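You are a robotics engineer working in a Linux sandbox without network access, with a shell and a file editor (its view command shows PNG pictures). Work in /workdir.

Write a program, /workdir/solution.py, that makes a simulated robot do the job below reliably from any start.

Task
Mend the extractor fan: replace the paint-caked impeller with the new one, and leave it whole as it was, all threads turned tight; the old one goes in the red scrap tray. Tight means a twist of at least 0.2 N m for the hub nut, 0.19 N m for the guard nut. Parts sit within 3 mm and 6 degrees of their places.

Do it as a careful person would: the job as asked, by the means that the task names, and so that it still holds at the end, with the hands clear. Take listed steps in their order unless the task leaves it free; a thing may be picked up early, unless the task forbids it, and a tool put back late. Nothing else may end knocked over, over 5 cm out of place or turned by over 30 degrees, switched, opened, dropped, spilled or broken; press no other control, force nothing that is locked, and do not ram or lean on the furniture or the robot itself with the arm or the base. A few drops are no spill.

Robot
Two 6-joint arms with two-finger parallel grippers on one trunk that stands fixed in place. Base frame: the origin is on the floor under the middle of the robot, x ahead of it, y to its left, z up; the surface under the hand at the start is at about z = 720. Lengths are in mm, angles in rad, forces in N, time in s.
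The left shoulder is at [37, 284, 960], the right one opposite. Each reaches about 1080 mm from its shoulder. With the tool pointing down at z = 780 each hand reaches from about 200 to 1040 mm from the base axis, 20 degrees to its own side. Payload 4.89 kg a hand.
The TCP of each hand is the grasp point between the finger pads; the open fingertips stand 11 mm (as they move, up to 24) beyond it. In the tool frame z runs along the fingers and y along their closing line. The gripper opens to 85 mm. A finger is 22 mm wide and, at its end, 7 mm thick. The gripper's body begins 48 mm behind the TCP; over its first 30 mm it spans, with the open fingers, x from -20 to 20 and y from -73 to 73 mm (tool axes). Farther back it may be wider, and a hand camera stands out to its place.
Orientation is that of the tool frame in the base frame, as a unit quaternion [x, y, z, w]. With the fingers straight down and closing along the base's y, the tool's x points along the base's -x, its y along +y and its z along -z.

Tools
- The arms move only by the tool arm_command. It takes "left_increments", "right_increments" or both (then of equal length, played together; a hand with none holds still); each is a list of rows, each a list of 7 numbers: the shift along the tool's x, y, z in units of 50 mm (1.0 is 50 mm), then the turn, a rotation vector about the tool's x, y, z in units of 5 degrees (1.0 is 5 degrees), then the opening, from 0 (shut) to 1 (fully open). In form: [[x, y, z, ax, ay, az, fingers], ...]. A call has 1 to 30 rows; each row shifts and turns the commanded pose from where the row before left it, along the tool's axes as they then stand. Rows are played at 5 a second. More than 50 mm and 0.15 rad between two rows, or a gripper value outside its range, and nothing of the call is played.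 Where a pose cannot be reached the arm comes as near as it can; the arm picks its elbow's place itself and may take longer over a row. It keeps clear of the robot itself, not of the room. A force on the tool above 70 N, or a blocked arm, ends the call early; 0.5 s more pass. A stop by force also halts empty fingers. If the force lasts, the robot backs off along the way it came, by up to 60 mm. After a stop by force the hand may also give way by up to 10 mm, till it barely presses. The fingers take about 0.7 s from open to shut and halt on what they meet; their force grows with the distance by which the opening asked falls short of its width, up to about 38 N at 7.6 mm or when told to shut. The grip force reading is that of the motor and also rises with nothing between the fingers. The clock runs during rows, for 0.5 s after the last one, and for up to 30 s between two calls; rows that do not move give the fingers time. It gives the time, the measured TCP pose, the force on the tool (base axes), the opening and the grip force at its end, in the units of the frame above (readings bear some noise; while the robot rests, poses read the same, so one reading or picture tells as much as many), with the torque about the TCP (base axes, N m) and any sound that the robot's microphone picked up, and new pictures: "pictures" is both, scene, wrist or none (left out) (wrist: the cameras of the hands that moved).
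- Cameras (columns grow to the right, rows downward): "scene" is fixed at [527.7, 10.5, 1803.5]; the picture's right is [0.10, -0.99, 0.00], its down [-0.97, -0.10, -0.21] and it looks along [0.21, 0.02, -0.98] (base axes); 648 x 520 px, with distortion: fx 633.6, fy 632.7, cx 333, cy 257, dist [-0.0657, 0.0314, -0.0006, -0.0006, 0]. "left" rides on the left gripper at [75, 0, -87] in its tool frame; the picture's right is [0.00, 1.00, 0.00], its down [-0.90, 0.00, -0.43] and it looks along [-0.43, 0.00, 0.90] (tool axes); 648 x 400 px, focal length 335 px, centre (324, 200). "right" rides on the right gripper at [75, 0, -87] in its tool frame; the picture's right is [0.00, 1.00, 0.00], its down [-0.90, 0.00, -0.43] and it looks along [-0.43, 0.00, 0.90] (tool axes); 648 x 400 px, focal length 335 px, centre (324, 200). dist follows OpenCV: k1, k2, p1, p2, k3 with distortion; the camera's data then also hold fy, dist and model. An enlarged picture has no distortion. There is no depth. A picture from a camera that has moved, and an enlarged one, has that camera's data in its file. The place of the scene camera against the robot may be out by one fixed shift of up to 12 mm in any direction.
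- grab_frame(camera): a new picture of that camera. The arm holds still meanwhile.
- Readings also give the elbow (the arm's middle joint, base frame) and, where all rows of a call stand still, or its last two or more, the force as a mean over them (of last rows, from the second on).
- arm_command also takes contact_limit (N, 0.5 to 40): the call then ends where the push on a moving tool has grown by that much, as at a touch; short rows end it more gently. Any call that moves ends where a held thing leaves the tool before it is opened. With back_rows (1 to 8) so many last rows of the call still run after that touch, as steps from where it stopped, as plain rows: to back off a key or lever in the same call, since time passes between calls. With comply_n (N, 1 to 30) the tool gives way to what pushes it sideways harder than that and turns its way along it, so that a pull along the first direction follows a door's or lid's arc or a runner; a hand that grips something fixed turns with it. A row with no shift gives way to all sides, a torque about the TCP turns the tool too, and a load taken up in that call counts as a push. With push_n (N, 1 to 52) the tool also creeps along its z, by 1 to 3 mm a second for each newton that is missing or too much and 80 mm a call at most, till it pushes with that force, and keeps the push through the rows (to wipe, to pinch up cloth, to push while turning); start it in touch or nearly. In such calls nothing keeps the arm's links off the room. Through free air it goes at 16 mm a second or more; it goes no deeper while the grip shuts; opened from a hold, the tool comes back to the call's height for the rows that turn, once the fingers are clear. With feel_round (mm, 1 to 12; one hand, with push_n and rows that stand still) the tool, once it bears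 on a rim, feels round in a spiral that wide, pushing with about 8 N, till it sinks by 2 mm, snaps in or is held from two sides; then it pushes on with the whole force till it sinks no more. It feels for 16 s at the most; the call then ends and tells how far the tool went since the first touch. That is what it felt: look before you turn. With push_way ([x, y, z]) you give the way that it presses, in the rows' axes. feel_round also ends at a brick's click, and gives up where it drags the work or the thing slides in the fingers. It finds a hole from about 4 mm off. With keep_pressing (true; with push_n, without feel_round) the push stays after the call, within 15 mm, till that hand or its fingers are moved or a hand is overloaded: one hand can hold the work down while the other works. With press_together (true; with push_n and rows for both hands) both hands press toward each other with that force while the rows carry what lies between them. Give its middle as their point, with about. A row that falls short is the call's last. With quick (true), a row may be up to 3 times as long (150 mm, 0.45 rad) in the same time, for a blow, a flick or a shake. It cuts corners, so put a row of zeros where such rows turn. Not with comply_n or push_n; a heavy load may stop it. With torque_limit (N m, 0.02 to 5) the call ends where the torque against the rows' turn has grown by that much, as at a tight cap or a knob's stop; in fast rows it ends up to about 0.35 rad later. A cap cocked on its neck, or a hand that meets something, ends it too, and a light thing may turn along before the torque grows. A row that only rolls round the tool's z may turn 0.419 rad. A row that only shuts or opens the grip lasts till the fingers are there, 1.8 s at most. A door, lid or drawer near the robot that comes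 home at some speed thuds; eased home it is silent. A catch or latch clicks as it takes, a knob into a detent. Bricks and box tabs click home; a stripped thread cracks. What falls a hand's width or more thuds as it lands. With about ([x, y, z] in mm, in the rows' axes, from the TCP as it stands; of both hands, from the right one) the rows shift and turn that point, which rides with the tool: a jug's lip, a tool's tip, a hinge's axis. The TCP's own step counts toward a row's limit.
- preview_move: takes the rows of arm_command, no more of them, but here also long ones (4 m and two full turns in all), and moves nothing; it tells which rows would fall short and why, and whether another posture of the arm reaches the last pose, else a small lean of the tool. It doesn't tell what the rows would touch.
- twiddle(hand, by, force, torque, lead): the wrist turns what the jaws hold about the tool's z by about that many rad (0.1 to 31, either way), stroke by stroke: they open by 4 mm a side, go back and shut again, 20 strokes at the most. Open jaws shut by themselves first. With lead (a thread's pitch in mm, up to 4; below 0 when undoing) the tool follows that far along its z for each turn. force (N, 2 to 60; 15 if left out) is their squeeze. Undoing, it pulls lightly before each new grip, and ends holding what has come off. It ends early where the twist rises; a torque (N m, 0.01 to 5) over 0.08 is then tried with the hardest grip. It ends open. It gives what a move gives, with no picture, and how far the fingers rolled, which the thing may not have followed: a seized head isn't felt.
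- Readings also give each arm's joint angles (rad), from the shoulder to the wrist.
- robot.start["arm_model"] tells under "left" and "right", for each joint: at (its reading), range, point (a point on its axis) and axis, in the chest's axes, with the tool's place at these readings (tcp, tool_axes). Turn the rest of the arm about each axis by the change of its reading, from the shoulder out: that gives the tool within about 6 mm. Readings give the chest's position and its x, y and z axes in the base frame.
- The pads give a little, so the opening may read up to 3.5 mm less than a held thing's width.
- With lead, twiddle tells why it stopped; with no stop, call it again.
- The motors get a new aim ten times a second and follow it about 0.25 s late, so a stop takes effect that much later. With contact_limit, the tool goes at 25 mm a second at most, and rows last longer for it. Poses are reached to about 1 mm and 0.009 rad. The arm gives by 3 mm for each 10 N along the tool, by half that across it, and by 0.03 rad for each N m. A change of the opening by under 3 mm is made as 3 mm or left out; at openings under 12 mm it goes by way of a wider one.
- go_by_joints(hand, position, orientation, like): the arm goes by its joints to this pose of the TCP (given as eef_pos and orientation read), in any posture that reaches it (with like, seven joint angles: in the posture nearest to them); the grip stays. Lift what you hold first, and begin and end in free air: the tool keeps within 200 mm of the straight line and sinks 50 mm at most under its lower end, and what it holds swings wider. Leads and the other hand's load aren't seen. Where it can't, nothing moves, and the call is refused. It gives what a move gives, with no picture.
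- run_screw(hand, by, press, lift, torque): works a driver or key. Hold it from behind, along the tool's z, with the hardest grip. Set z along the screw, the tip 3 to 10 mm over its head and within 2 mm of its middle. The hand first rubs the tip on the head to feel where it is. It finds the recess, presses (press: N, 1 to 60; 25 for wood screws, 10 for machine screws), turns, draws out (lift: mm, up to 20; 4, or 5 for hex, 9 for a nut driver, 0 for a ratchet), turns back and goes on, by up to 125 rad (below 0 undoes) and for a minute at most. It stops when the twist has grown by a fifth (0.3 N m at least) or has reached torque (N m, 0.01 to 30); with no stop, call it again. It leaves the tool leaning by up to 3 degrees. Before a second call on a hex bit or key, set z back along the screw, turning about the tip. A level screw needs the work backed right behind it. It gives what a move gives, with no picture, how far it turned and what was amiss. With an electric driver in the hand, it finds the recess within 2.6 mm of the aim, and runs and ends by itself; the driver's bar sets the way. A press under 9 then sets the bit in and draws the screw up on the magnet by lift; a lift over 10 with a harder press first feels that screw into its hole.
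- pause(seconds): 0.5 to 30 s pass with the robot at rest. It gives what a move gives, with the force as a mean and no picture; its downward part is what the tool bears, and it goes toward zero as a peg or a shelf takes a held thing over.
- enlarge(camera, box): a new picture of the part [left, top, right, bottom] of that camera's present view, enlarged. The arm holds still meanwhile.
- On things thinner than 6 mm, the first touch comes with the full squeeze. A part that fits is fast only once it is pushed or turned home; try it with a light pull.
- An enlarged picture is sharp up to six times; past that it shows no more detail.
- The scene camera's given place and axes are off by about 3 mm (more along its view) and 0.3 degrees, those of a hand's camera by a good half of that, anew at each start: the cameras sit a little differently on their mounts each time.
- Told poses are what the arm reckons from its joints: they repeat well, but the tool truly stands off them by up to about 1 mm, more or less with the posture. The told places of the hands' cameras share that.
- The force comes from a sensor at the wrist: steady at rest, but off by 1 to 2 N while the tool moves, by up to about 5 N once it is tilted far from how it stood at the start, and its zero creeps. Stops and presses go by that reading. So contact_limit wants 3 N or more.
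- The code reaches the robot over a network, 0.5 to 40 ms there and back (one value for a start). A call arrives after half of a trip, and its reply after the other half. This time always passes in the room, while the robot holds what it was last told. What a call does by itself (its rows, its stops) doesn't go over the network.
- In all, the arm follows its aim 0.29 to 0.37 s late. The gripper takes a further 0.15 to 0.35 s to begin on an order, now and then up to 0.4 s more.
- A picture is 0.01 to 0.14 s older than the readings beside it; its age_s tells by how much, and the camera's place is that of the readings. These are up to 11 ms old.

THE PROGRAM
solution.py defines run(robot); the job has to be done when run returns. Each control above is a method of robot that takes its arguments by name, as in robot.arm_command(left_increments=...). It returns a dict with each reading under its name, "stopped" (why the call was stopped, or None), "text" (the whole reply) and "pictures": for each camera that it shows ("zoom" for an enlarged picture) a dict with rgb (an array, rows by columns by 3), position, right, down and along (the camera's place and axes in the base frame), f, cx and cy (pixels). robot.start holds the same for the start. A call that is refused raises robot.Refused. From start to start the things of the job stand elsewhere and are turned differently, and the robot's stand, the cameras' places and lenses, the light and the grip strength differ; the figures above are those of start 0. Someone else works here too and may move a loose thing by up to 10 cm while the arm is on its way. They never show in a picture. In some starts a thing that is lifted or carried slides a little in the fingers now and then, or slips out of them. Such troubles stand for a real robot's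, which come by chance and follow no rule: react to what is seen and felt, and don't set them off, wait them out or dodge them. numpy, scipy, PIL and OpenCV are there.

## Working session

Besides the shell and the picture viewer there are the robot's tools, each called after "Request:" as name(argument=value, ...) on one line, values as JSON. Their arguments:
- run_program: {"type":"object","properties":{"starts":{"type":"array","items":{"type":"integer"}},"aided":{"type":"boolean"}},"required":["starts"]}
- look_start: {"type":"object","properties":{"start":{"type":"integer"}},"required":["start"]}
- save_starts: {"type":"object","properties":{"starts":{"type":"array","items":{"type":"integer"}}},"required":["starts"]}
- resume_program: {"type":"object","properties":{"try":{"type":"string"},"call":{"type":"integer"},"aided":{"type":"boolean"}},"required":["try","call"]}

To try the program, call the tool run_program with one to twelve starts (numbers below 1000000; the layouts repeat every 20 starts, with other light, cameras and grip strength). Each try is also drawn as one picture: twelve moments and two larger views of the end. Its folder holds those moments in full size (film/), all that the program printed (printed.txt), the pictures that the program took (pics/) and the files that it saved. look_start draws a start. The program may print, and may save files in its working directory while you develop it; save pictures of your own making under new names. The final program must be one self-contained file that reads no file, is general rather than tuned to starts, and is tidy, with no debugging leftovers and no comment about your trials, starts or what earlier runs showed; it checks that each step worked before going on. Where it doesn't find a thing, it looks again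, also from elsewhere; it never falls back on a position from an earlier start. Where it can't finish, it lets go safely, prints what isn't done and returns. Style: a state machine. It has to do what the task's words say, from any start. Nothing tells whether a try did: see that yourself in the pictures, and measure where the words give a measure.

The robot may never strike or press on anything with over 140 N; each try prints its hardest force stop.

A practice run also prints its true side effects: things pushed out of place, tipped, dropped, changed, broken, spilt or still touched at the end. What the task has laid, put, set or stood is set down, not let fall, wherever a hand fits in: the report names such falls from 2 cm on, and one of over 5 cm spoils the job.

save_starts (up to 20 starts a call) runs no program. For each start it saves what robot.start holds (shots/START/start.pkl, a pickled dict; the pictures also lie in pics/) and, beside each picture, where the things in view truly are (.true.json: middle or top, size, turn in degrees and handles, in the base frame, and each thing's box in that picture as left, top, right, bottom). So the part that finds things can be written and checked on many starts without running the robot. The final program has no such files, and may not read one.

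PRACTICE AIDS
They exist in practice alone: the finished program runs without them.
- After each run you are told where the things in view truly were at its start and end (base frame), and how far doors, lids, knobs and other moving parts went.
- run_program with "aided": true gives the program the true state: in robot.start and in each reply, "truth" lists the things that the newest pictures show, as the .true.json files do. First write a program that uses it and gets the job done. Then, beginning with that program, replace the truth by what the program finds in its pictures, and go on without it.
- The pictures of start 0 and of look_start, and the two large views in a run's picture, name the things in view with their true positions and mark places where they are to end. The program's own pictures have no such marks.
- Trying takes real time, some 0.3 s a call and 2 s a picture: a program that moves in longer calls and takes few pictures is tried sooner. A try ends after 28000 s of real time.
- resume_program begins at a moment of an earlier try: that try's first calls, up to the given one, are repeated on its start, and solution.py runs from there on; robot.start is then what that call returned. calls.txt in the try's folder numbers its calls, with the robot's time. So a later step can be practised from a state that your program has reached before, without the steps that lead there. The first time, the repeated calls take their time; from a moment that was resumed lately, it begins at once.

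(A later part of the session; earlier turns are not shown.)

```bash
cd /workdir && cat src/e_job.py
```

```text
# ---------------------------------------------------------------------------------------------
# The job. The right arm works on the fan. The left arm, leaning so that its elbow stays under
# the shelf, ferries the impellers between the right arm and the far end of the bench.
# ---------------------------------------------------------------------------------------------

WORK_AREA = shift(820, -120, 728) @ turn(z=-90)
SPARES_AREA, TRAY_AREA = shift(-140, 330), shift(60, 320)
UNDER_SHELF = (-100, 350, 175)
LOOKOUTS = [(0, 0), (-40, 40), (0, -130), (0, 130), (-130, 0), (110, 0), (-130, -150), (-130, 150)]
PROBES = [(0, 0), (1.2, 0), (-1.2, 0), (0, 1.2), (0, -1.2), (0, 0)]
REACH = 860.0
HAND_RADIUS, HAND_DEPTH, CLEARANCE, STAND_OFF = 85.0, 25.0, 10.0, 55.0

FREE = (5, 5, 5, 6, 6, 4)
FLAT = (3, 3, 0.01, 0.01, 0.01, 2)
SNUG = (1.5, 1.5, 0.2, 0.3, 0.3, 3)

PITCH = 1.0
GIVE = 0.5      # mm that hand and pads give for each newton along the tool
TIGHT = 0.3     # N m
ATTEMPTS = 6


class Workshop:
    """What the robot knows of the things on the bench, and how it handles them."""

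    def __init__(self, robot):
        self.right = Arm(robot, "right", DOWN, 0, home=(560, -520, 950))
        self.left = Arm(robot, "left", turn(z=-145) @ turn(y=42) @ DOWN, 11, home=(480, 240, 900))
        self.housing = Part("housing", CLOSED_FAN, RING_TOP + TAB_TOP + NUT_TOP)
        self.tray = Part("scrap tray", TRAY, TRAY_TOP, red=True)
        self.guard = Part("guard", GUARD, BOSS_TOP, width=40, depth=9.4, seat=shift(z=RING_TOP),
                          peg=STUD_TOP, spot=(0, -290), seated=True)
        self.guard_nuts = [
            Part(f"{name} guard nut", GUARD_NUT, NUT_TOP, red=False, width=26, depth=9.8,
                 seat=shift(x, 0, RING_TOP + TAB_TOP), peg=STUD_TOP, spot=spot, seated=True)
            for name, x, spot in (("first", -STUD_SPAN, (-270, -240)),
                                  ("second", STUD_SPAN, (-270, -370)))]
        self.hub_nut = Part("hub nut", HUB_NUT, NUT_TOP, red=True, width=26, depth=10.5,
                            seat=shift(z=MOTOR_TOP + HUB_TOP), peg=SHAFT_TOP, spot=(-270, -110),
                            seated=True)
        self.old, self.new = (
            Part(f"{name} impeller", IMPELLER, HUB_TOP, width=38, depth=9.5, seat=shift(z=MOTOR_TOP),
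                 peg=SHAFT_TOP, spot=(-260, 60), seated=name == "old") for name in ("old", "new"))
        self.parts = [self.housing, self.tray, self.guard, *self.guard_nuts, self.hub_nut,
                      self.old, self.new]
        self.bench = shift(*place(WORK_AREA))

    # Moving about

    def others(self, part):
        return [other for other in self.parts if other is not part and other.pose is not None]

    def room(self, pose, part):
        """The distance from a place to the nearest thing other than part."""
        return min(apart(pose, other.pose) - other.shape.radius for other in self.others(part))

    def safe(self, arm, tool):
        """The tool's pose, raised as far as hand and load need to clear all that stands near."""
        radius = max(HAND_RADIUS, arm.load.shape.radius if arm.load else 0)
        tops = [other.height for other in self.others(arm.load)
                if apart(other.pose, tool) < radius + other.shape.radius]
        hang = -place(arm.stance @ arm.held)[2] if arm.load else HAND_DEPTH
        floor = max(tops + [place(self.bench)[2]]) + CLEARANCE + hang
        return shift(z=max(floor - place(tool)[2], 0)) @ tool

    def travel(self, arm, goal):
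        """Go over whatever is in the way to above a goal; a load is carried as low as can be."""
        if arm is self.right and abs(arm.roll) > 120:
            arm.move(self.safe(arm, arm.aim))
            arm.roll_to(0)
        goal = self.safe(arm, goal)
        for _ in range(2):
            way = [self.safe(arm, shift(z=-500 if arm.load else 0) @ pose)
                   for pose in line(arm.aim, goal, 30)]
            heights = maximum_filter1d([place(pose)[2] for pose in way], 3 if arm.load else 1)
            way = [shift(z=z - place(pose)[2]) @ pose for z, pose in zip(heights, way)]
            arm.move(self.safe(arm, arm.aim), *way, goal)
            arm.aim = arm.pose
            if np.linalg.norm(place(arm.pose) - place(goal)) < 5:
                return
        raise Setback(f"the {arm.side} arm fell short of its goal")

    def go_home(self, arm):
        if apart(arm.aim, arm.home) > 10:
            self.travel(arm, arm.home)

    def viewpoint(self, arm, near, height):
        """A pose of the hand from which its camera overlooks a place."""
        ahead = unit((arm.stance @ arm.first_view.mount)[:3, 2] * [1, 1, 0])
        spot = place(near) - 0.35 * height * ahead + [0, 0, height]
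        if arm is self.left:
            spot = np.minimum(spot, apply(self.bench, UNDER_SHELF))
        out = (spot - arm.base) * [1, 1, 0]
        spot -= unit(out) * max(np.linalg.norm(out) - REACH, 0)
        return shift(*spot) @ arm.stance

    # Seeing

    def recognise(self, view, part, near, radius):
        """Take the part's pose from a view; tells whether it shows within radius of a pose."""
        for score, pose in search(view, part.shape, near, radius):
            if score < 0.4:
                break
            pose, share = fit([view], part.shape, pose, FREE if part.width else ROUGH, (4, 2, 1))
            face = apply(pose, circle(0.65 * part.shape.radius, part.top, 24)[:, :3])
            twin = any(other.shape is part.shape and apart(other.pose, pose) < 15
                       for other in self.others(part))
            if share > 0.6 and not twin and part.red in (None, view.is_red(face)):
                part.pose = pose if part.width else level(pose)
                return True
        return False

    def find(self, arm, part, near=None):
        """Look for a part round its last known place, from one viewpoint after another."""
        near = level(part.pose if near is None else near)
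        floors = [place(self.bench)[2] - (4 if part.width else 0)]
        if part.width and apart(near, self.housing.pose) < self.housing.shape.radius + 30:
            floors += [place(self.housing.pose)[2] + z for z in (place(part.seat)[2], STUD_TOP)]
        arm.open(85)
        for lookout in LOOKOUTS:
            middles = [shift(*lookout, floor - place(near)[2]) @ near for floor in floors]
            self.travel(arm, self.viewpoint(arm, middles[0], 170 + part.shape.radius))
            view = arm.look()
            if any(self.recognise(view, part, middle, 130 + part.shape.radius / 2) for middle in middles):
                return
        raise Setback(f"the {part.name} is nowhere to be seen")

    def measure(self, arm, part):
        """Take a part's exact pose from two close views; tells whether it was still there."""
        over = self.safe(arm, self.grasp(arm, part) @ shift(z=-STAND_OFF))
        aside = shift(0, 60, -25)
        if arm is self.right:
            aside = turn(z=80 if self.grip_yaw(arm, part) > 0 else -80)
        arm.open(part.width + 20)
        self.travel(arm, over @ aside)
        views = [arm.look(part)]
        arm.move(over)
        views.append(arm.look(part))
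        poses = [search(view, part.shape, level(part.pose), 12, 36)[0][1] for view in views]
        pose, share = fit(views, part.shape, triangulate(views, poses, part.top), FREE)
        if share > 0.6:
            part.pose = level(pose) if tilt(pose) < 2.5 else pose
        return share > 0.6

    def follow_housing(self):
        """Note any small move of the housing; tells whether it shows about where it was."""
        pose, share = fit([self.right.look()], BASE_PLATE, self.housing.pose, FLAT)
        if share > 0.6 and stray(BASE_PLATE, pose, self.housing.pose) > 0.8:
            self.housing.pose = pose
        return share > 0.6

    def visit_housing(self):
        """Clear the way for the right arm, and make sure of the housing and what sits in it."""
        self.go_home(self.left)
        for _ in range(2):
            self.travel(self.right, shift(*apply(self.housing.pose, [0, 0, 165])) @ DOWN)
            if self.follow_housing():
                for part in self.parts:
                    part.pose = self.seat(part) if part.seated else part.pose
                return
            self.find(self.right, self.housing)
        raise Setback("the housing does not show clearly")

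    def seat(self, part):
        return self.housing.pose @ part.seat

    def check_seated(self, part):
        if not self.measure(self.right, part):
            raise Setback(f"the {part.name} does not show in its place")
        error = inv(self.seat(part)) @ part.pose
        if np.linalg.norm(place(error)) > 2 or tilt(error) > 3:
            raise Setback(f"the {part.name} does not sit right")
        part.seated = True

    # Taking and putting

    def grip_yaw(self, arm, part):
        """How to turn the hand: the guard's tabs in view, or else the fingers clear of things."""
        if part is self.guard:
            return wrap(heading(part.pose) + 90, 180)
        if arm is self.left or apart(part.pose, self.housing.pose) < STUD_SPAN + 5:
            return 0

        def finger_room(yaw):
            fingers = [shift(*place(part.pose)) @ turn(z=yaw) @ shift(y=side * (part.width / 2 + 20))
                       for side in (1, -1)]
            return min(15, *(self.room(finger, part) for finger in fingers))

        return max((0, 45, -45, 85), key=finger_room)

    def grasp(self, arm, part):
        yaw = self.grip_yaw(arm, part) - heading(part.pose)
        return (part.pose @ shift(z=part.top - part.depth) @ turn(z=yaw) @ arm.stance
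                @ shift(arm.heel, 0, -finger_reach(part.width)))

    def pick(self, arm, part):
        """Find a part and grip it where it is."""
        if not self.measure(arm, part):
            self.find(arm, part)
            if not self.measure(arm, part):
                raise Setback(f"the {part.name} does not show clearly")
        grasp = self.grasp(arm, part)
        arm.settle(grasp @ shift(z=-part.depth - 6))
        blocked = arm.move(grasp, pace=4, contact_limit=TOUCH)
        pose, share = fit([arm.look(part)], part.shape, part.pose, SNUG)
        if blocked or share < 0.5 or apart(pose, part.pose) > 2.5:
            raise Setback(f"the fingers did not get round the {part.name}")
        arm.zero = arm.feel(3)
        arm.shut_on(part)
        part.pose, _ = fit([arm.look(part)], part.shape, part.pose, SNUG)
        arm.held = inv(arm.pose) @ part.pose

    def is_fast(self, arm):
        """Whether the load resists a light pull; if not, it is left a little raised."""
        for _ in range(4):
            pull = arm.zero[0] - arm.feel(1)[0]
            if pull > 3:
                arm.rise(-GIVE * pull)
                return True
            arm.rise(GIVE * (5.5 - pull))
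        return False

    def lift(self, arm):
        part = arm.load
        if arm.move(self.safe(arm, shift(z=5) @ arm.aim), pace=5, contact_limit=2 * TOUCH):
            raise Setback(f"the {part.name} caught on something")
        part.seated = False

    def holding_at(self, arm, where, yaw=0.0):
        """The pose of the hand that holds its load at a place."""
        tool = turn(z=yaw) @ arm.stance
        return shift(*place(where) - place(tool @ arm.held)) @ tool

    def lower(self, arm, where, slack):
        """Lower the load until it bears; tells whether that was within slack above a place."""
        part = arm.load
        for limit in (TOUCH, 2 * TOUCH):
            arm.rise(place(where)[2] - place(part.pose)[2] - 12, pace=2, contact_limit=limit)
            if place(part.pose)[2] < place(where)[2] + slack:
                return True
        return False

    def release(self, arm):
        arm.open(max(arm.gap + 20, 45))
        arm.move(arm.aim @ shift(z=-30))

    def put_aside(self, arm):
        part = arm.load
        self.lift(arm)
        spots = [self.bench @ shift(*part.spot) @ shift(*offset)
                 for offset in ((0, 0), (-70, 0), (0, -70), (0, 70), (70, -70))]
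        spot = max(spots, key=lambda pose: min(self.room(pose, part) - part.shape.radius, 40))
        self.travel(arm, self.holding_at(arm, spot))
        self.lower(arm, spot, 4)
        self.release(arm)

    def bring_to_seat(self, part):
        """Carry the part over its seat, and see that neither it nor the housing has moved."""
        arm = self.right
        self.lift(arm)
        self.travel(arm, self.holding_at(arm, self.seat(part)))
        if not self.follow_housing():
            raise Setback("the housing has moved")
        view, expected = arm.look(part), arm.pose @ arm.held
        pose, share = fit([view], part.shape, expected, SNUG)
        if share < 0.5 or stray(part.shape, pose, expected) > 1.0:
            raise Setback(f"the {part.name} slid in the fingers")

    def line_up(self, part, yaw, probe):
        """Hold the part just over its stud or shaft."""
        entry = shift(*probe, part.peg + 4 - place(part.seat)[2]) @ self.seat(part)
        self.right.settle(self.holding_at(self.right, entry, yaw))

    # Threads

    def regrip(self, nut, end):
        """Let go, roll back towards one end of the stroke by whole flats, and grip again."""
        arm = self.right
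        arm.open(nut.width + 13)
        arm.twist(45 * np.trunc(1.02 * (end - arm.roll) / 45))
        arm.shut_on(nut)

    def unscrew(self, nut):
        arm = self.right
        for _ in range(14):
            if not self.is_fast(arm):
                return
            if arm.roll < 0:
                self.regrip(nut, STROKE_END)
            arm.roll_to(-STROKE_END, PITCH)
        raise Setback(f"the {nut.name} does not come off")

    def start_thread(self, nut):
        arm = self.right
        self.bring_to_seat(nut)
        for probe in PROBES:
            arm.roll_to(-STROKE_END)
            self.line_up(nut, heading(arm.aim @ inv(arm.stance)), probe)
            if arm.rise(-7, pace=1.5, contact_limit=TOUCH):
                arm.roll_to(STROKE_END, PITCH, push_n=5)
                if self.is_fast(arm):
                    return
            arm.move(self.safe(arm, arm.aim))
        raise Setback(f"the {nut.name} does not catch its thread")

    def screw_home(self, nut):
        """Run the nut down in long strokes, then tighten it in small steps by the twist felt."""
        arm, bearing, firm_steps = self.right, True, 0
        for _ in range(60):
            if arm.roll > STROKE_END - 5:
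                self.regrip(nut, -STROKE_END)
            if not bearing:
                bearing = arm.roll_to(STROKE_END, PITCH, torque_limit=0.12)
                continue
            arm.twist(4, PITCH)
            twist = arm.feel(3)[1] - arm.zero[1]
            bearing = twist > 0.08
            firm_steps += twist > 0.8 * TIGHT
            if twist > TIGHT or firm_steps == 4:
                return
        raise Setback(f"the {nut.name} does not get tight")


class Repair(Workshop):
    """The state machine. Each state starts and ends with empty hands, so it can be entered anew."""

    def states(self):
        first, second = self.guard_nuts
        return [
            ("draw back the left arm", self.draw_back),
            ("find the fan", self.survey_fan),
            ("find the new impeller", self.survey_spares),
            ("take off the first guard nut", partial(self.take_off_nut, first)),
            ("take off the second guard nut", partial(self.take_off_nut, second)),
            ("take off the guard", partial(self.take_off, self.guard)),
            ("take off the hub nut", partial(self.take_off_nut, self.hub_nut)),
            ("take off the old impeller", partial(self.take_off, self.old)),
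            ("put the old impeller in the scrap tray", self.scrap_old_impeller),
            ("fetch the new impeller", self.fetch_new_impeller),
            ("put on the new impeller", partial(self.put_on, self.new)),
            ("tighten the hub nut", partial(self.put_on_nut, self.hub_nut)),
            ("put on the guard", partial(self.put_on, self.guard)),
            ("tighten the first guard nut", partial(self.put_on_nut, first)),
            ("tighten the second guard nut", partial(self.put_on_nut, second)),
            ("take the hands away", self.clear_hands),
        ]

    def run(self, refusal):
        states, setbacks = self.states(), 0
        while states and setbacks < ATTEMPTS:
            name, step = states[0]
            try:
                step()
                states, setbacks = states[1:], 0
            except (Setback, refusal) as reason:
                print(f"While trying to {name}: {reason}.")
                setbacks += 1
                self.recover(refusal)
        if states:
            with suppress(Setback, refusal):
                self.clear_hands()
            print("Not done: " + ", ".join(name for name, _ in states) + ".")
        else:
            print("The fan is mended.")

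    def recover(self, refusal):
        """Get both hands empty and off the work: a loose load is put aside, a fast one let go."""
        for arm in (self.right, self.left):
            for _ in range(2):
                with suppress(Setback, refusal):
                    part = arm.load
                    if part and not (apart(part.pose, self.seat(part)) < 5 and self.is_fast(arm)):
                        self.put_aside(arm)
                    break
            if apart(arm.aim, arm.home) > 10:
                with suppress(Setback, refusal):
                    self.release(arm)

    def draw_back(self):
        self.left.move(shift(450, 180, place(self.left.aim)[2]) @ DOWN, self.left.home)

    def survey_fan(self):
        """Find the fan, feel its height, and set the right camera true by looking from all round."""
        arm, housing = self.right, self.housing
        self.find(arm, housing, WORK_AREA)
        boss = shift(*apply(housing.pose, [0, 0, RING_TOP + BOSS_TOP + finger_reach(0)])) @ DOWN
        arm.open(0)
        self.travel(arm, shift(z=25) @ boss)
        if not arm.rise(-45, pace=2, contact_limit=TOUCH):
            raise Setback("the guard was not felt")
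        guess = shift(z=place(arm.pose)[2] - place(boss)[2]) @ housing.pose
        arm.rise(40)
        arm.open(85)
        views = []
        for along, roll in ((0, -135), (60, -45), (-60, 45), (0, 135)):
            arm.move(shift(*apply(guess, [along, 0, 170]) - place(arm.aim)) @ arm.aim)
            arm.roll_to(roll)
            views.append(arm.look())
        housing.pose = self.true_camera(arm, views, guess, (5, 5, 0.3, 0.01, 0.01, 3))
        housing.shape = BASE_PLATE
        self.bench = shift(*place(housing.pose))

    def true_camera(self, arm, views, guess, slack):
        trim, pose, share = calibrate(views, CLOSED_FAN, guess, slack)
        if share < 0.6:
            raise Setback(f"the {arm.side} camera's views of the fan disagree")
        arm.trim = trim @ arm.trim
        return pose

    def survey_spares(self):
        """Set the left camera true on the fan, and see that the new impeller is at hand."""
        self.go_home(self.right)
        views = []
        for spot in ((-200, 30, 175), (-130, 50, 175)):
            self.travel(self.left, self.bench @ shift(*spot) @ self.left.stance)
            views.append(self.left.look())
        self.true_camera(self.left, views, self.housing.pose, (0.3, 0.3, 0.3, 0.01, 0.01, 0.05))
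        self.find(self.left, self.new, self.bench @ SPARES_AREA)

    def take_off_nut(self, nut):
        self.visit_housing()
        self.pick(self.right, nut)
        self.unscrew(nut)
        self.put_aside(self.right)

    def take_off(self, part):
        self.visit_housing()
        self.pick(self.right, part)
        if part is self.old and part.seated:
            self.new.seat = part.seat @ turn(z=heading(inv(self.housing.pose) @ part.pose))
        self.put_aside(self.right)

    def scrap_old_impeller(self):
        arm, tray = self.left, self.tray
        self.go_home(self.right)
        self.find(arm, tray, self.bench @ TRAY_AREA)
        self.pick(arm, self.old)
        self.lift(arm)
        self.travel(arm, self.holding_at(arm, tray.pose))
        if not self.recognise(arm.look(), tray, tray.pose, 110):
            raise Setback("the scrap tray has moved")
        self.travel(arm, self.holding_at(arm, tray.pose))
        if not self.lower(arm, tray.pose @ shift(z=TRAY_FLOOR), 8):
            raise Setback("the old impeller does not go down into the tray")
        self.release(arm)
        if not self.measure(arm, self.old) or apart(self.old.pose, tray.pose) > 25:
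            raise Setback("the old impeller does not show in the tray")

    def fetch_new_impeller(self):
        self.pick(self.left, self.new)
        self.put_aside(self.left)

    def put_on(self, part):
        arm = self.right
        self.visit_housing()
        self.pick(arm, part)
        self.bring_to_seat(part)
        yaw = wrap(heading(self.seat(part)) - heading(arm.stance @ arm.held), part.shape.period)
        for probe in PROBES:
            self.line_up(part, yaw, probe)
            if self.lower(arm, self.seat(part), 1.5):
                break
        else:
            raise Setback(f"the {part.name} does not go on")
        self.release(arm)
        self.check_seated(part)

    def put_on_nut(self, nut):
        arm = self.right
        self.visit_housing()
        self.pick(arm, nut)
        if not self.is_fast(arm):
            self.start_thread(nut)
        self.screw_home(nut)
        self.release(arm)
        self.check_seated(nut)

    def clear_hands(self):
        self.go_home(self.right)
        self.go_home(self.left)


def run(robot):
    Repair(robot).run(robot.Refused)
```

```bash
cd /workdir && cat src/c_vision.py src/z_dev.py
```

```text
# ---------------------------------------------------------------------------------------------
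# Vision: a coarse search for a shape on a level plane, then a fit of its edges in the picture.
# ---------------------------------------------------------------------------------------------

MOUNT_SLACK = (2, 2, 2, 0.25, 0.25, 0.25)
ROUGH = (5, 5, 5, 1, 1, 3)
BRIGHTNESS_AND_HUE = np.array([[1 / 3, 1 / 3, 1 / 3], [0.8, -0.8, 0], [0, -0.8, 0.8]], np.float32)


def finger_reach(gap):
    """How far the fingertips stand beyond the TCP at this opening."""
    return np.interp(gap, [0, 26, 38, 47, 60, 85], [24.3, 23.8, 22.8, 21.4, 18.9, 11])


def finger_outlines(tip, half):
    """Pad, finger and knuckle, each as its half width and its corners in the tool's y and z."""
    return [(11, [(half - 1, tip), (half + 8, tip), (half - 1, tip - 42), (half + 8, tip - 42)]),
            (7, [(half, tip - 11), (half + 14, tip - 11), (half + 16, tip - 42), (half, tip - 42)]),
            (15, [(half - 1, tip - 42), (half + 20, tip - 39), (65, -62), (12 + half / 2, -62)])]


class View:
    """A hand camera's picture, with the camera's pose and a mask of what the fingers hide."""

    def __init__(self, picture, tool, gap, trim):
        self.rgb = np.asarray(picture["rgb"], np.float32)
        self.image = cv2.GaussianBlur(self.rgb @ BRIGHTNESS_AND_HUE.T, (0, 0), 0.8)
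        self.focal = picture["f"]
        self.centre = np.array([picture["cx"], picture["cy"]]) - 0.5
        told = shift(*picture["position"])
        axes = np.column_stack([picture[name] for name in ("right", "down", "along")])
        told[:3, :3] = Rotation.from_matrix(axes).as_matrix()
        self.tool, self.mount = tool, inv(tool) @ told
        self.camera = tool @ trim @ self.mount
        self.world = inv(self.camera)
        self.open = np.ones(self.rgb.shape[:2], np.float32)
        for x, corners in finger_outlines(finger_reach(gap), gap / 2):
            for side in (1, -1):
                self.cover(apply(tool, [(u, side * y, z) for y, z in corners for u in (x, -x)]))

    def cover(self, points):
        """Mask what a convex body with these corners hides."""
        cv2.fillConvexPoly(self.open, cv2.convexHull(self.project(points).astype(np.int32)), 0)

    def is_red(self, points):
        pixels = self.project(points)[None]
        red, green, blue = self.sample(self.rgb, pixels)[self.shows(pixels)].T
        return bool(2 * np.sum(red > 1.5 * np.maximum(green, blue)) > len(red))

    def project(self, points):
        local = apply(self.world, points)
        return self.focal * local[..., :2] / np.maximum(local[..., 2:], 1) + self.centre

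    @staticmethod
    def sample(image, pixels):
        return cv2.remap(image, pixels.astype(np.float32), None, cv2.INTER_LINEAR)

    def shows(self, pixels):
        return self.sample(self.open, pixels) > 0.99

    def scale(self, points):
        """Pixels to the mm at these points."""
        return self.focal / np.maximum(apply(self.world, points)[..., 2], 1)

    def edge_map(self, centre, count, cell):
        """Edge directions (as doubled angles) on a level grid about centre, and what is in view."""
        steps = (np.arange(2 * count + 1) - count) * cell
        grid = centre + np.stack(np.broadcast_arrays(steps[:, None], steps, 0.0), axis=-1)
        pixels = self.project(grid)
        blur = max(0.5 * cell * self.scale(centre), 0.3)
        flat = self.sample(cv2.GaussianBlur(self.image, (0, 0), blur), pixels)
        flat /= np.maximum(cv2.blur(flat[..., :1], (5, 5))[..., None], 0) + 25
        dx, dy = (cv2.Sobel(flat, -1, *order, scale=1 / 8) for order in ((0, 1), (1, 0)))
        xx, yy, xy = (dx * dx).sum(-1), (dy * dy).sum(-1), (dx * dy).sum(-1)
        shown = cv2.erode(self.shows(pixels).astype(np.float32), np.ones((3, 3)))
        weight = shown / (xx + yy + 0.02 ** 2)
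        return (yy - xx) * weight, -2 * xy * weight, shown


def search(view, shape, near, radius, swing=180):
    """The best level poses of a shape within radius of a pose, turned by swing at the most."""
    cell = float(np.clip(shape.radius / 20, 0.6, 2.0))
    reach, margin = int(radius / cell) + 1, int(shape.radius / cell) + 2
    heights = np.round(shape.edges[:, 2] / 4) * 4
    maps = {h: view.edge_map(place(near) + [0, 0, shape.edges[heights == h, 2].mean()],
                             reach + margin, cell) for h in set(heights)}
    span = min(swing, shape.period / 2) if shape.period else 0
    turns = np.linspace(-span, span, 1 + 2 * round(np.radians(span) * shape.radius / (2.4 * cell)))
    size = 2 * reach + 1
    best, best_heading = np.full((size, size), -1.0), np.zeros((size, size))
    for angle in heading(near) + turns:
        edges = moved(turn(z=angle), shape.edges)
        doubled = 2 * np.arctan2(edges[:, 4], edges[:, 3])
        total, seen = np.zeros((2, size, size), np.float32)
        shown = shape.shown_to(place(inv(shift(*place(near)) @ turn(z=angle)) @ view.camera))
        corners = np.round(edges[:, :2] / cell).astype(int) + margin
        for (i, j), h, way in zip(corners[shown], heights[shown], doubled[shown]):
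            cos, sin, visible = (layer[i:i + size, j:j + size] for layer in maps[h])
            total += cos * np.float32(np.cos(way)) + sin * np.float32(np.sin(way))
            seen += visible
        score = total / np.maximum(seen, 0.6 * shown.sum())
        best_heading[score > best] = angle
        best = np.maximum(best, score)
    found = []
    for _ in range(4):
        i, j = np.unravel_index(best.argmax(), best.shape)
        offset = shift((i - reach) * cell, (j - reach) * cell)
        found.append((best[i, j], offset @ shift(*place(near)) @ turn(z=best_heading[i, j])))
        cv2.circle(best, (int(j), int(i)), max(margin // 2, 3), -1, -1)
    return found


def triangulate(views, poses, height):
    """The last pose, moved to where the rays to a point at this height in each pose cross."""
    points = [apply(pose, [0, 0, height]) for pose in poses]
    rays = [unit(point - place(view.camera)) for view, point in zip(views, points)]
    across = [np.eye(3) - np.outer(ray, ray) for ray in rays]
    crossing = np.linalg.solve(sum(across), sum(a @ point for a, point in zip(across, points)))
    return shift(*crossing - points[-1]) @ poses[-1]


class Edges:
    """Where a view shows the edges of a shape, looked for within reach of a supposed pose."""

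    def __init__(self, view, shape, pose, reach):
        local = shape.edges[shape.shown_to(place(inv(pose) @ view.camera))]
        edges = moved(pose, local)
        pixels, scale = view.project(edges[:, :3]), view.scale(edges[:, :3])
        normal = unit(view.project(edges[:, :3] + 0.1 * edges[:, 3:]) - pixels)[:, ::-1] * [1, -1]
        span = max(reach * np.median(scale), 2.0)
        steps = np.arange(-span - 1, span + 1.01, 0.5)
        lines = pixels[:, None] + steps[:, None] * normal[:, None]
        beside = normal[:, None, ::-1] * [1, -1]
        profile = sum(view.sample(view.image, lines + k * beside) for k in (-1.5, 0, 1.5)) / 3
        slope = np.linalg.norm(profile[:, 2:] - profile[:, :-2], axis=-1)
        strength = slope / (profile[:, 1:-1, 0] + 25)
        peak = (slope[:, 1:-1] >= slope[:, :-2]) & (slope[:, 1:-1] > slope[:, 2:])
        merit = peak * np.sqrt(strength[:, 1:-1]) * np.exp(-(steps[2:-2] / span) ** 2)
        rows, at = np.arange(len(edges)), merit.argmax(axis=1) + 1
        before, top, after = (slope[rows, at + k] for k in (-1, 0, 1))
        fine = 0.25 * (after - before) / np.maximum(2 * top - before - after, 1e-6)
        visible = view.shows(lines).all(axis=1)
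        keep = visible & (merit.max(axis=1) > 0.1)
        self.view, self.visible = view, visible.sum()
        self.points, self.normal, self.scale = local[keep, :3], normal[keep], scale[keep]
        self.pixels = pixels[keep] + (steps[at + 1] + fine)[keep, None] * normal[keep]
        self.noise = np.maximum(0.15, 0.4 / self.scale)

    def misfit(self, pose):
        """How far each edge lies from where this pose puts it, in units of its noise."""
        error = self.view.project(apply(pose, self.points)) - self.pixels
        return (error * self.normal).sum(axis=1) / self.scale / self.noise


def soften(misfit, width):
    """Residuals whose squares level off beyond width, so that stray edges count little."""
    return 0.5 * misfit / np.sqrt(1 + (misfit / width) ** 2)


def fit(views, shape, guess, slack, reaches=(2.5, 1.2, 0.7)):
    """The pose near a guess that suits the views best, and the share of edges that bear it out.

    slack holds the standard deviations of the guess: three shifts, three turns.
    """
    slack, change, pose = np.array(slack, float), np.zeros(6), guess
    for reach in reaches:
        found = [Edges(view, shape, pose, reach) for view in views]

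        def residuals(trial):
            trial_pose = guess @ nudge(trial * slack)
            return np.concatenate([soften(e.misfit(trial_pose), 2 * reach) for e in found] + [trial])

        change = least_squares(residuals, change, method="lm").x
        pose = guess @ nudge(change * slack)
    agreeing = sum((np.abs(edges.misfit(pose)) < 2.5).sum() for edges in found)
    visible = sum(edges.visible for edges in found)
    return pose, agreeing / max(visible, 0.25 * len(shape.edges) * len(views))


def calibrate(views, shape, guess, slack):
    """The correction of a camera's mount, and the pose of a shape, on which all views agree."""
    slack = np.concatenate([MOUNT_SLACK, slack])
    found = [Edges(view, shape, fit([view], shape, guess, ROUGH, (6, 3, 1.2))[0], 0.8)
             for view in views]

    def outcome(trial):
        change = trial * slack
        return nudge(change[:6]), guess @ nudge(change[6:])

    def misfits(trial):
        trim, pose = outcome(trial)
        return np.concatenate([e.misfit(e.view.tool @ inv(e.view.tool @ trim) @ pose) for e in found])

    change = np.zeros(12)
    for width in (30, 5, 1.5):
        change = least_squares(lambda trial: np.concatenate([soften(misfits(trial), width), trial]),
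                               change, method="lm").x
    share = (np.abs(misfits(change)) < 2.5).sum() / max(sum(e.visible for e in found), 1)
    return *outcome(change), share




# ======================= development wrapper =======================
import pickle as _pk, time as _tm, traceback as _tb, sys as _sys, os as _os
np.set_printoptions(suppress=True, precision=2, linewidth=220)
_LOG = open('log.txt', 'w'); _T0 = _tm.time(); _N = [0]; _TRUTH = {}; _CALLS = [0]
_os.makedirs('v', exist_ok=True)
def _log(*a): print(*a, file=_LOG, flush=True)
def _six(P): return np.r_[place(P), tilt(P), heading(P)]
def _note(r):
    seen = {}
    for o in r.get('truth') or []:
        n = o['name']; k = seen[n] = seen.get(n, -1) + 1
        if 'centre' not in o: continue
        v = (*o['centre'], o.get('yaw'), o.get('tilt'))
        if n == 'guard nut': n += str(k)
        if _TRUTH.get(n) != v: _log('            T', n, v)
        _TRUTH[n] = v
def _caller():
    f = _sys._getframe(2); names = []
    while f and len(names) < 3:
        if f.f_code.co_name not in ('_w', 'move', 'rise', 'twist', '_play', '_look', '<lambda>', '<genexpr>', '<listcomp>'): names.append(f.f_code.co_name)
        f = f.f_back
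    return '<'.join(names[:2])
_play0 = Arm.play
def _play(self, steps, **o):
    want = reduce(np.matmul, steps, self.aim)
    try: return _play0(self, steps, **o)
    finally:
        r = self.reply
        _log('  #%d %s %-26s t=%.1f n%d' % (_CALLS[0], self.side[0], _caller(), r['clock'], len(steps)), place(self.pose), 'e', (place(self.pose) - place(want)).round(1),
             rotvec(self.pose @ inv(want)).round(1), 'F', self.reading('contact_force'), 'Tz', self.reading('wrist_torque')[2], 'gap', self.gap, 'j6 %.0f' % self.roll, (r['stopped'] or '')[:90])
        _note(r)
Arm.play = _play
_feel0 = Arm.feel
def _feel(self, n):
    v = _feel0(self, n); _log('      feel', _caller(), v, 'rel', v - self.zero); return v
Arm.feel = _feel
_vinit = View.__init__
def _vi(self, picture, tool, gap, trim):
    _vinit(self, picture, tool, gap, trim); self.n = _N[0]; _N[0] += 1
    p = {k: v for k, v in picture.items() if k != 'rgb'}; p.update(tool=tool, gap=gap, trim=trim, truth=None)
    _pk.dump(p, open('v/%03d.pkl' % self.n, 'wb')); cv2.imwrite('v/%03d.png' % self.n, np.asarray(picture['rgb'])[:, :, ::-1])
View.__init__ = _vi
def _sname(s): return next(k for k, v in globals().items() if v is s)
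_fit0, _search0, _cal0 = fit, search, calibrate
def fit(views, shape, guess, slack, *a):
    P, q = _fit0(views, shape, guess, slack, *a)
    _log('      fit', _caller(), _sname(shape), 'v', [v.n for v in views], _six(P), 'd', place(P) - place(guess), 'stray %.2f' % stray(shape, P, guess), 'share %.2f' % q)
    _pk.dump(dict(views=[v.n for v in views], shape=_sname(shape), guess=guess, slack=slack, a=a, pose=P, share=q, who=_caller(), open=[v.open > .5 for v in views] if shape in (BASE_PLATE, TRAY) else None), open('fits.pkl', 'ab'))
    return P, q
def search(view, shape, near, radius, swing=180):
    t = _tm.process_time(); c = _search0(view, shape, near, radius, swing)
    _log('      search', _sname(shape), 'v', view.n, 'near', place(near), 'best', _six(c[0][1]), np.array([s for s, _ in c]), '%.1fs' % (_tm.process_time() - t)); return c
def calibrate(views, shape, guess, slack):
    T, P, q = _cal0(views, shape, guess, slack); _log('      CALIB', place(T), rotvec(T), _six(P), 'share %.2f' % q); return T, P, q
_states0 = Repair.states
def _states(self):
    def w(name, f):
        def g():
            _log('== STATE', name, 'call', _CALLS[0], 'real %.0f' % (_tm.time() - _T0))
            _pk.dump(_snapshot(self, name), open('v/state_%04d.pkl' % _CALLS[0], 'wb'))
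            try: f()
            except Exception as e: _log('!! SETBACK', name, ':', repr(e)); raise
        return name, g
    S = [w(*s) for s in _states0(self)]
    if RESUME:
        name = _restore(self, RESUME); S = S[[n for n, _ in S].index(name):]
    if LAST: S = S[:[n for n, _ in S].index(LAST) + 1]
    return S
Repair.states = _states
def _snapshot(s, name):
    return dict(name=name, calls=_CALLS[0], bench=s.bench.tolist(), arms=[(a.aim.tolist(), a.trim.tolist(), float(a.opening), a.first_view.mount.tolist()) for a in (s.right, s.left)],
                parts=[(None if p.pose is None else p.pose.tolist(), None if p.seat is None else p.seat.tolist(), p.seated, _sname(p.shape)) for p in s.parts])
def _restore(s, d):
    s.bench = np.array(d['bench']); _CALLS[0] = d['calls']
    for a, (aim, trim, o, m) in zip((s.right, s.left), d['arms']): a.aim, a.trim, a.opening = np.array(aim), np.array(trim), o
    for p, (pose, seat, seated, sh) in zip(s.parts, d['parts']):
        p.pose = None if pose is None else np.array(pose); p.seat = None if seat is None else np.array(seat); p.seated = seated; p.shape = globals()[sh]
    return d['name']
class _Robot:
    def __init__(s, r):
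        s._r = r; s.Refused = r.Refused; s.start = dict(r.start)
        if RESUME:
            s.start['pictures'] = {c: r.grab_frame(camera=c)['pictures'][c] for c in ('left', 'right')}
            s.start.update({k: v for k, v in r.pause(seconds=.5).items() if k != 'pictures'})
            s.start.setdefault('arm_model', {'right': {'point': [[60, -420, 0]]}, 'left': {'point': [[60, 420, 0]]}})
    def __getattr__(s, n):
        f = getattr(s._r, n)
        def g(**k): _CALLS[0] += 1; return f(**k)
        return g
_run0 = run
def run(robot):
    _note(robot.start)
    try: _run0(_Robot(robot))
    except Exception: _log(_tb.format_exc()); raise
    _log('== END real %.0f' % (_tm.time() - _T0))
RESUME = None
LAST = None
```

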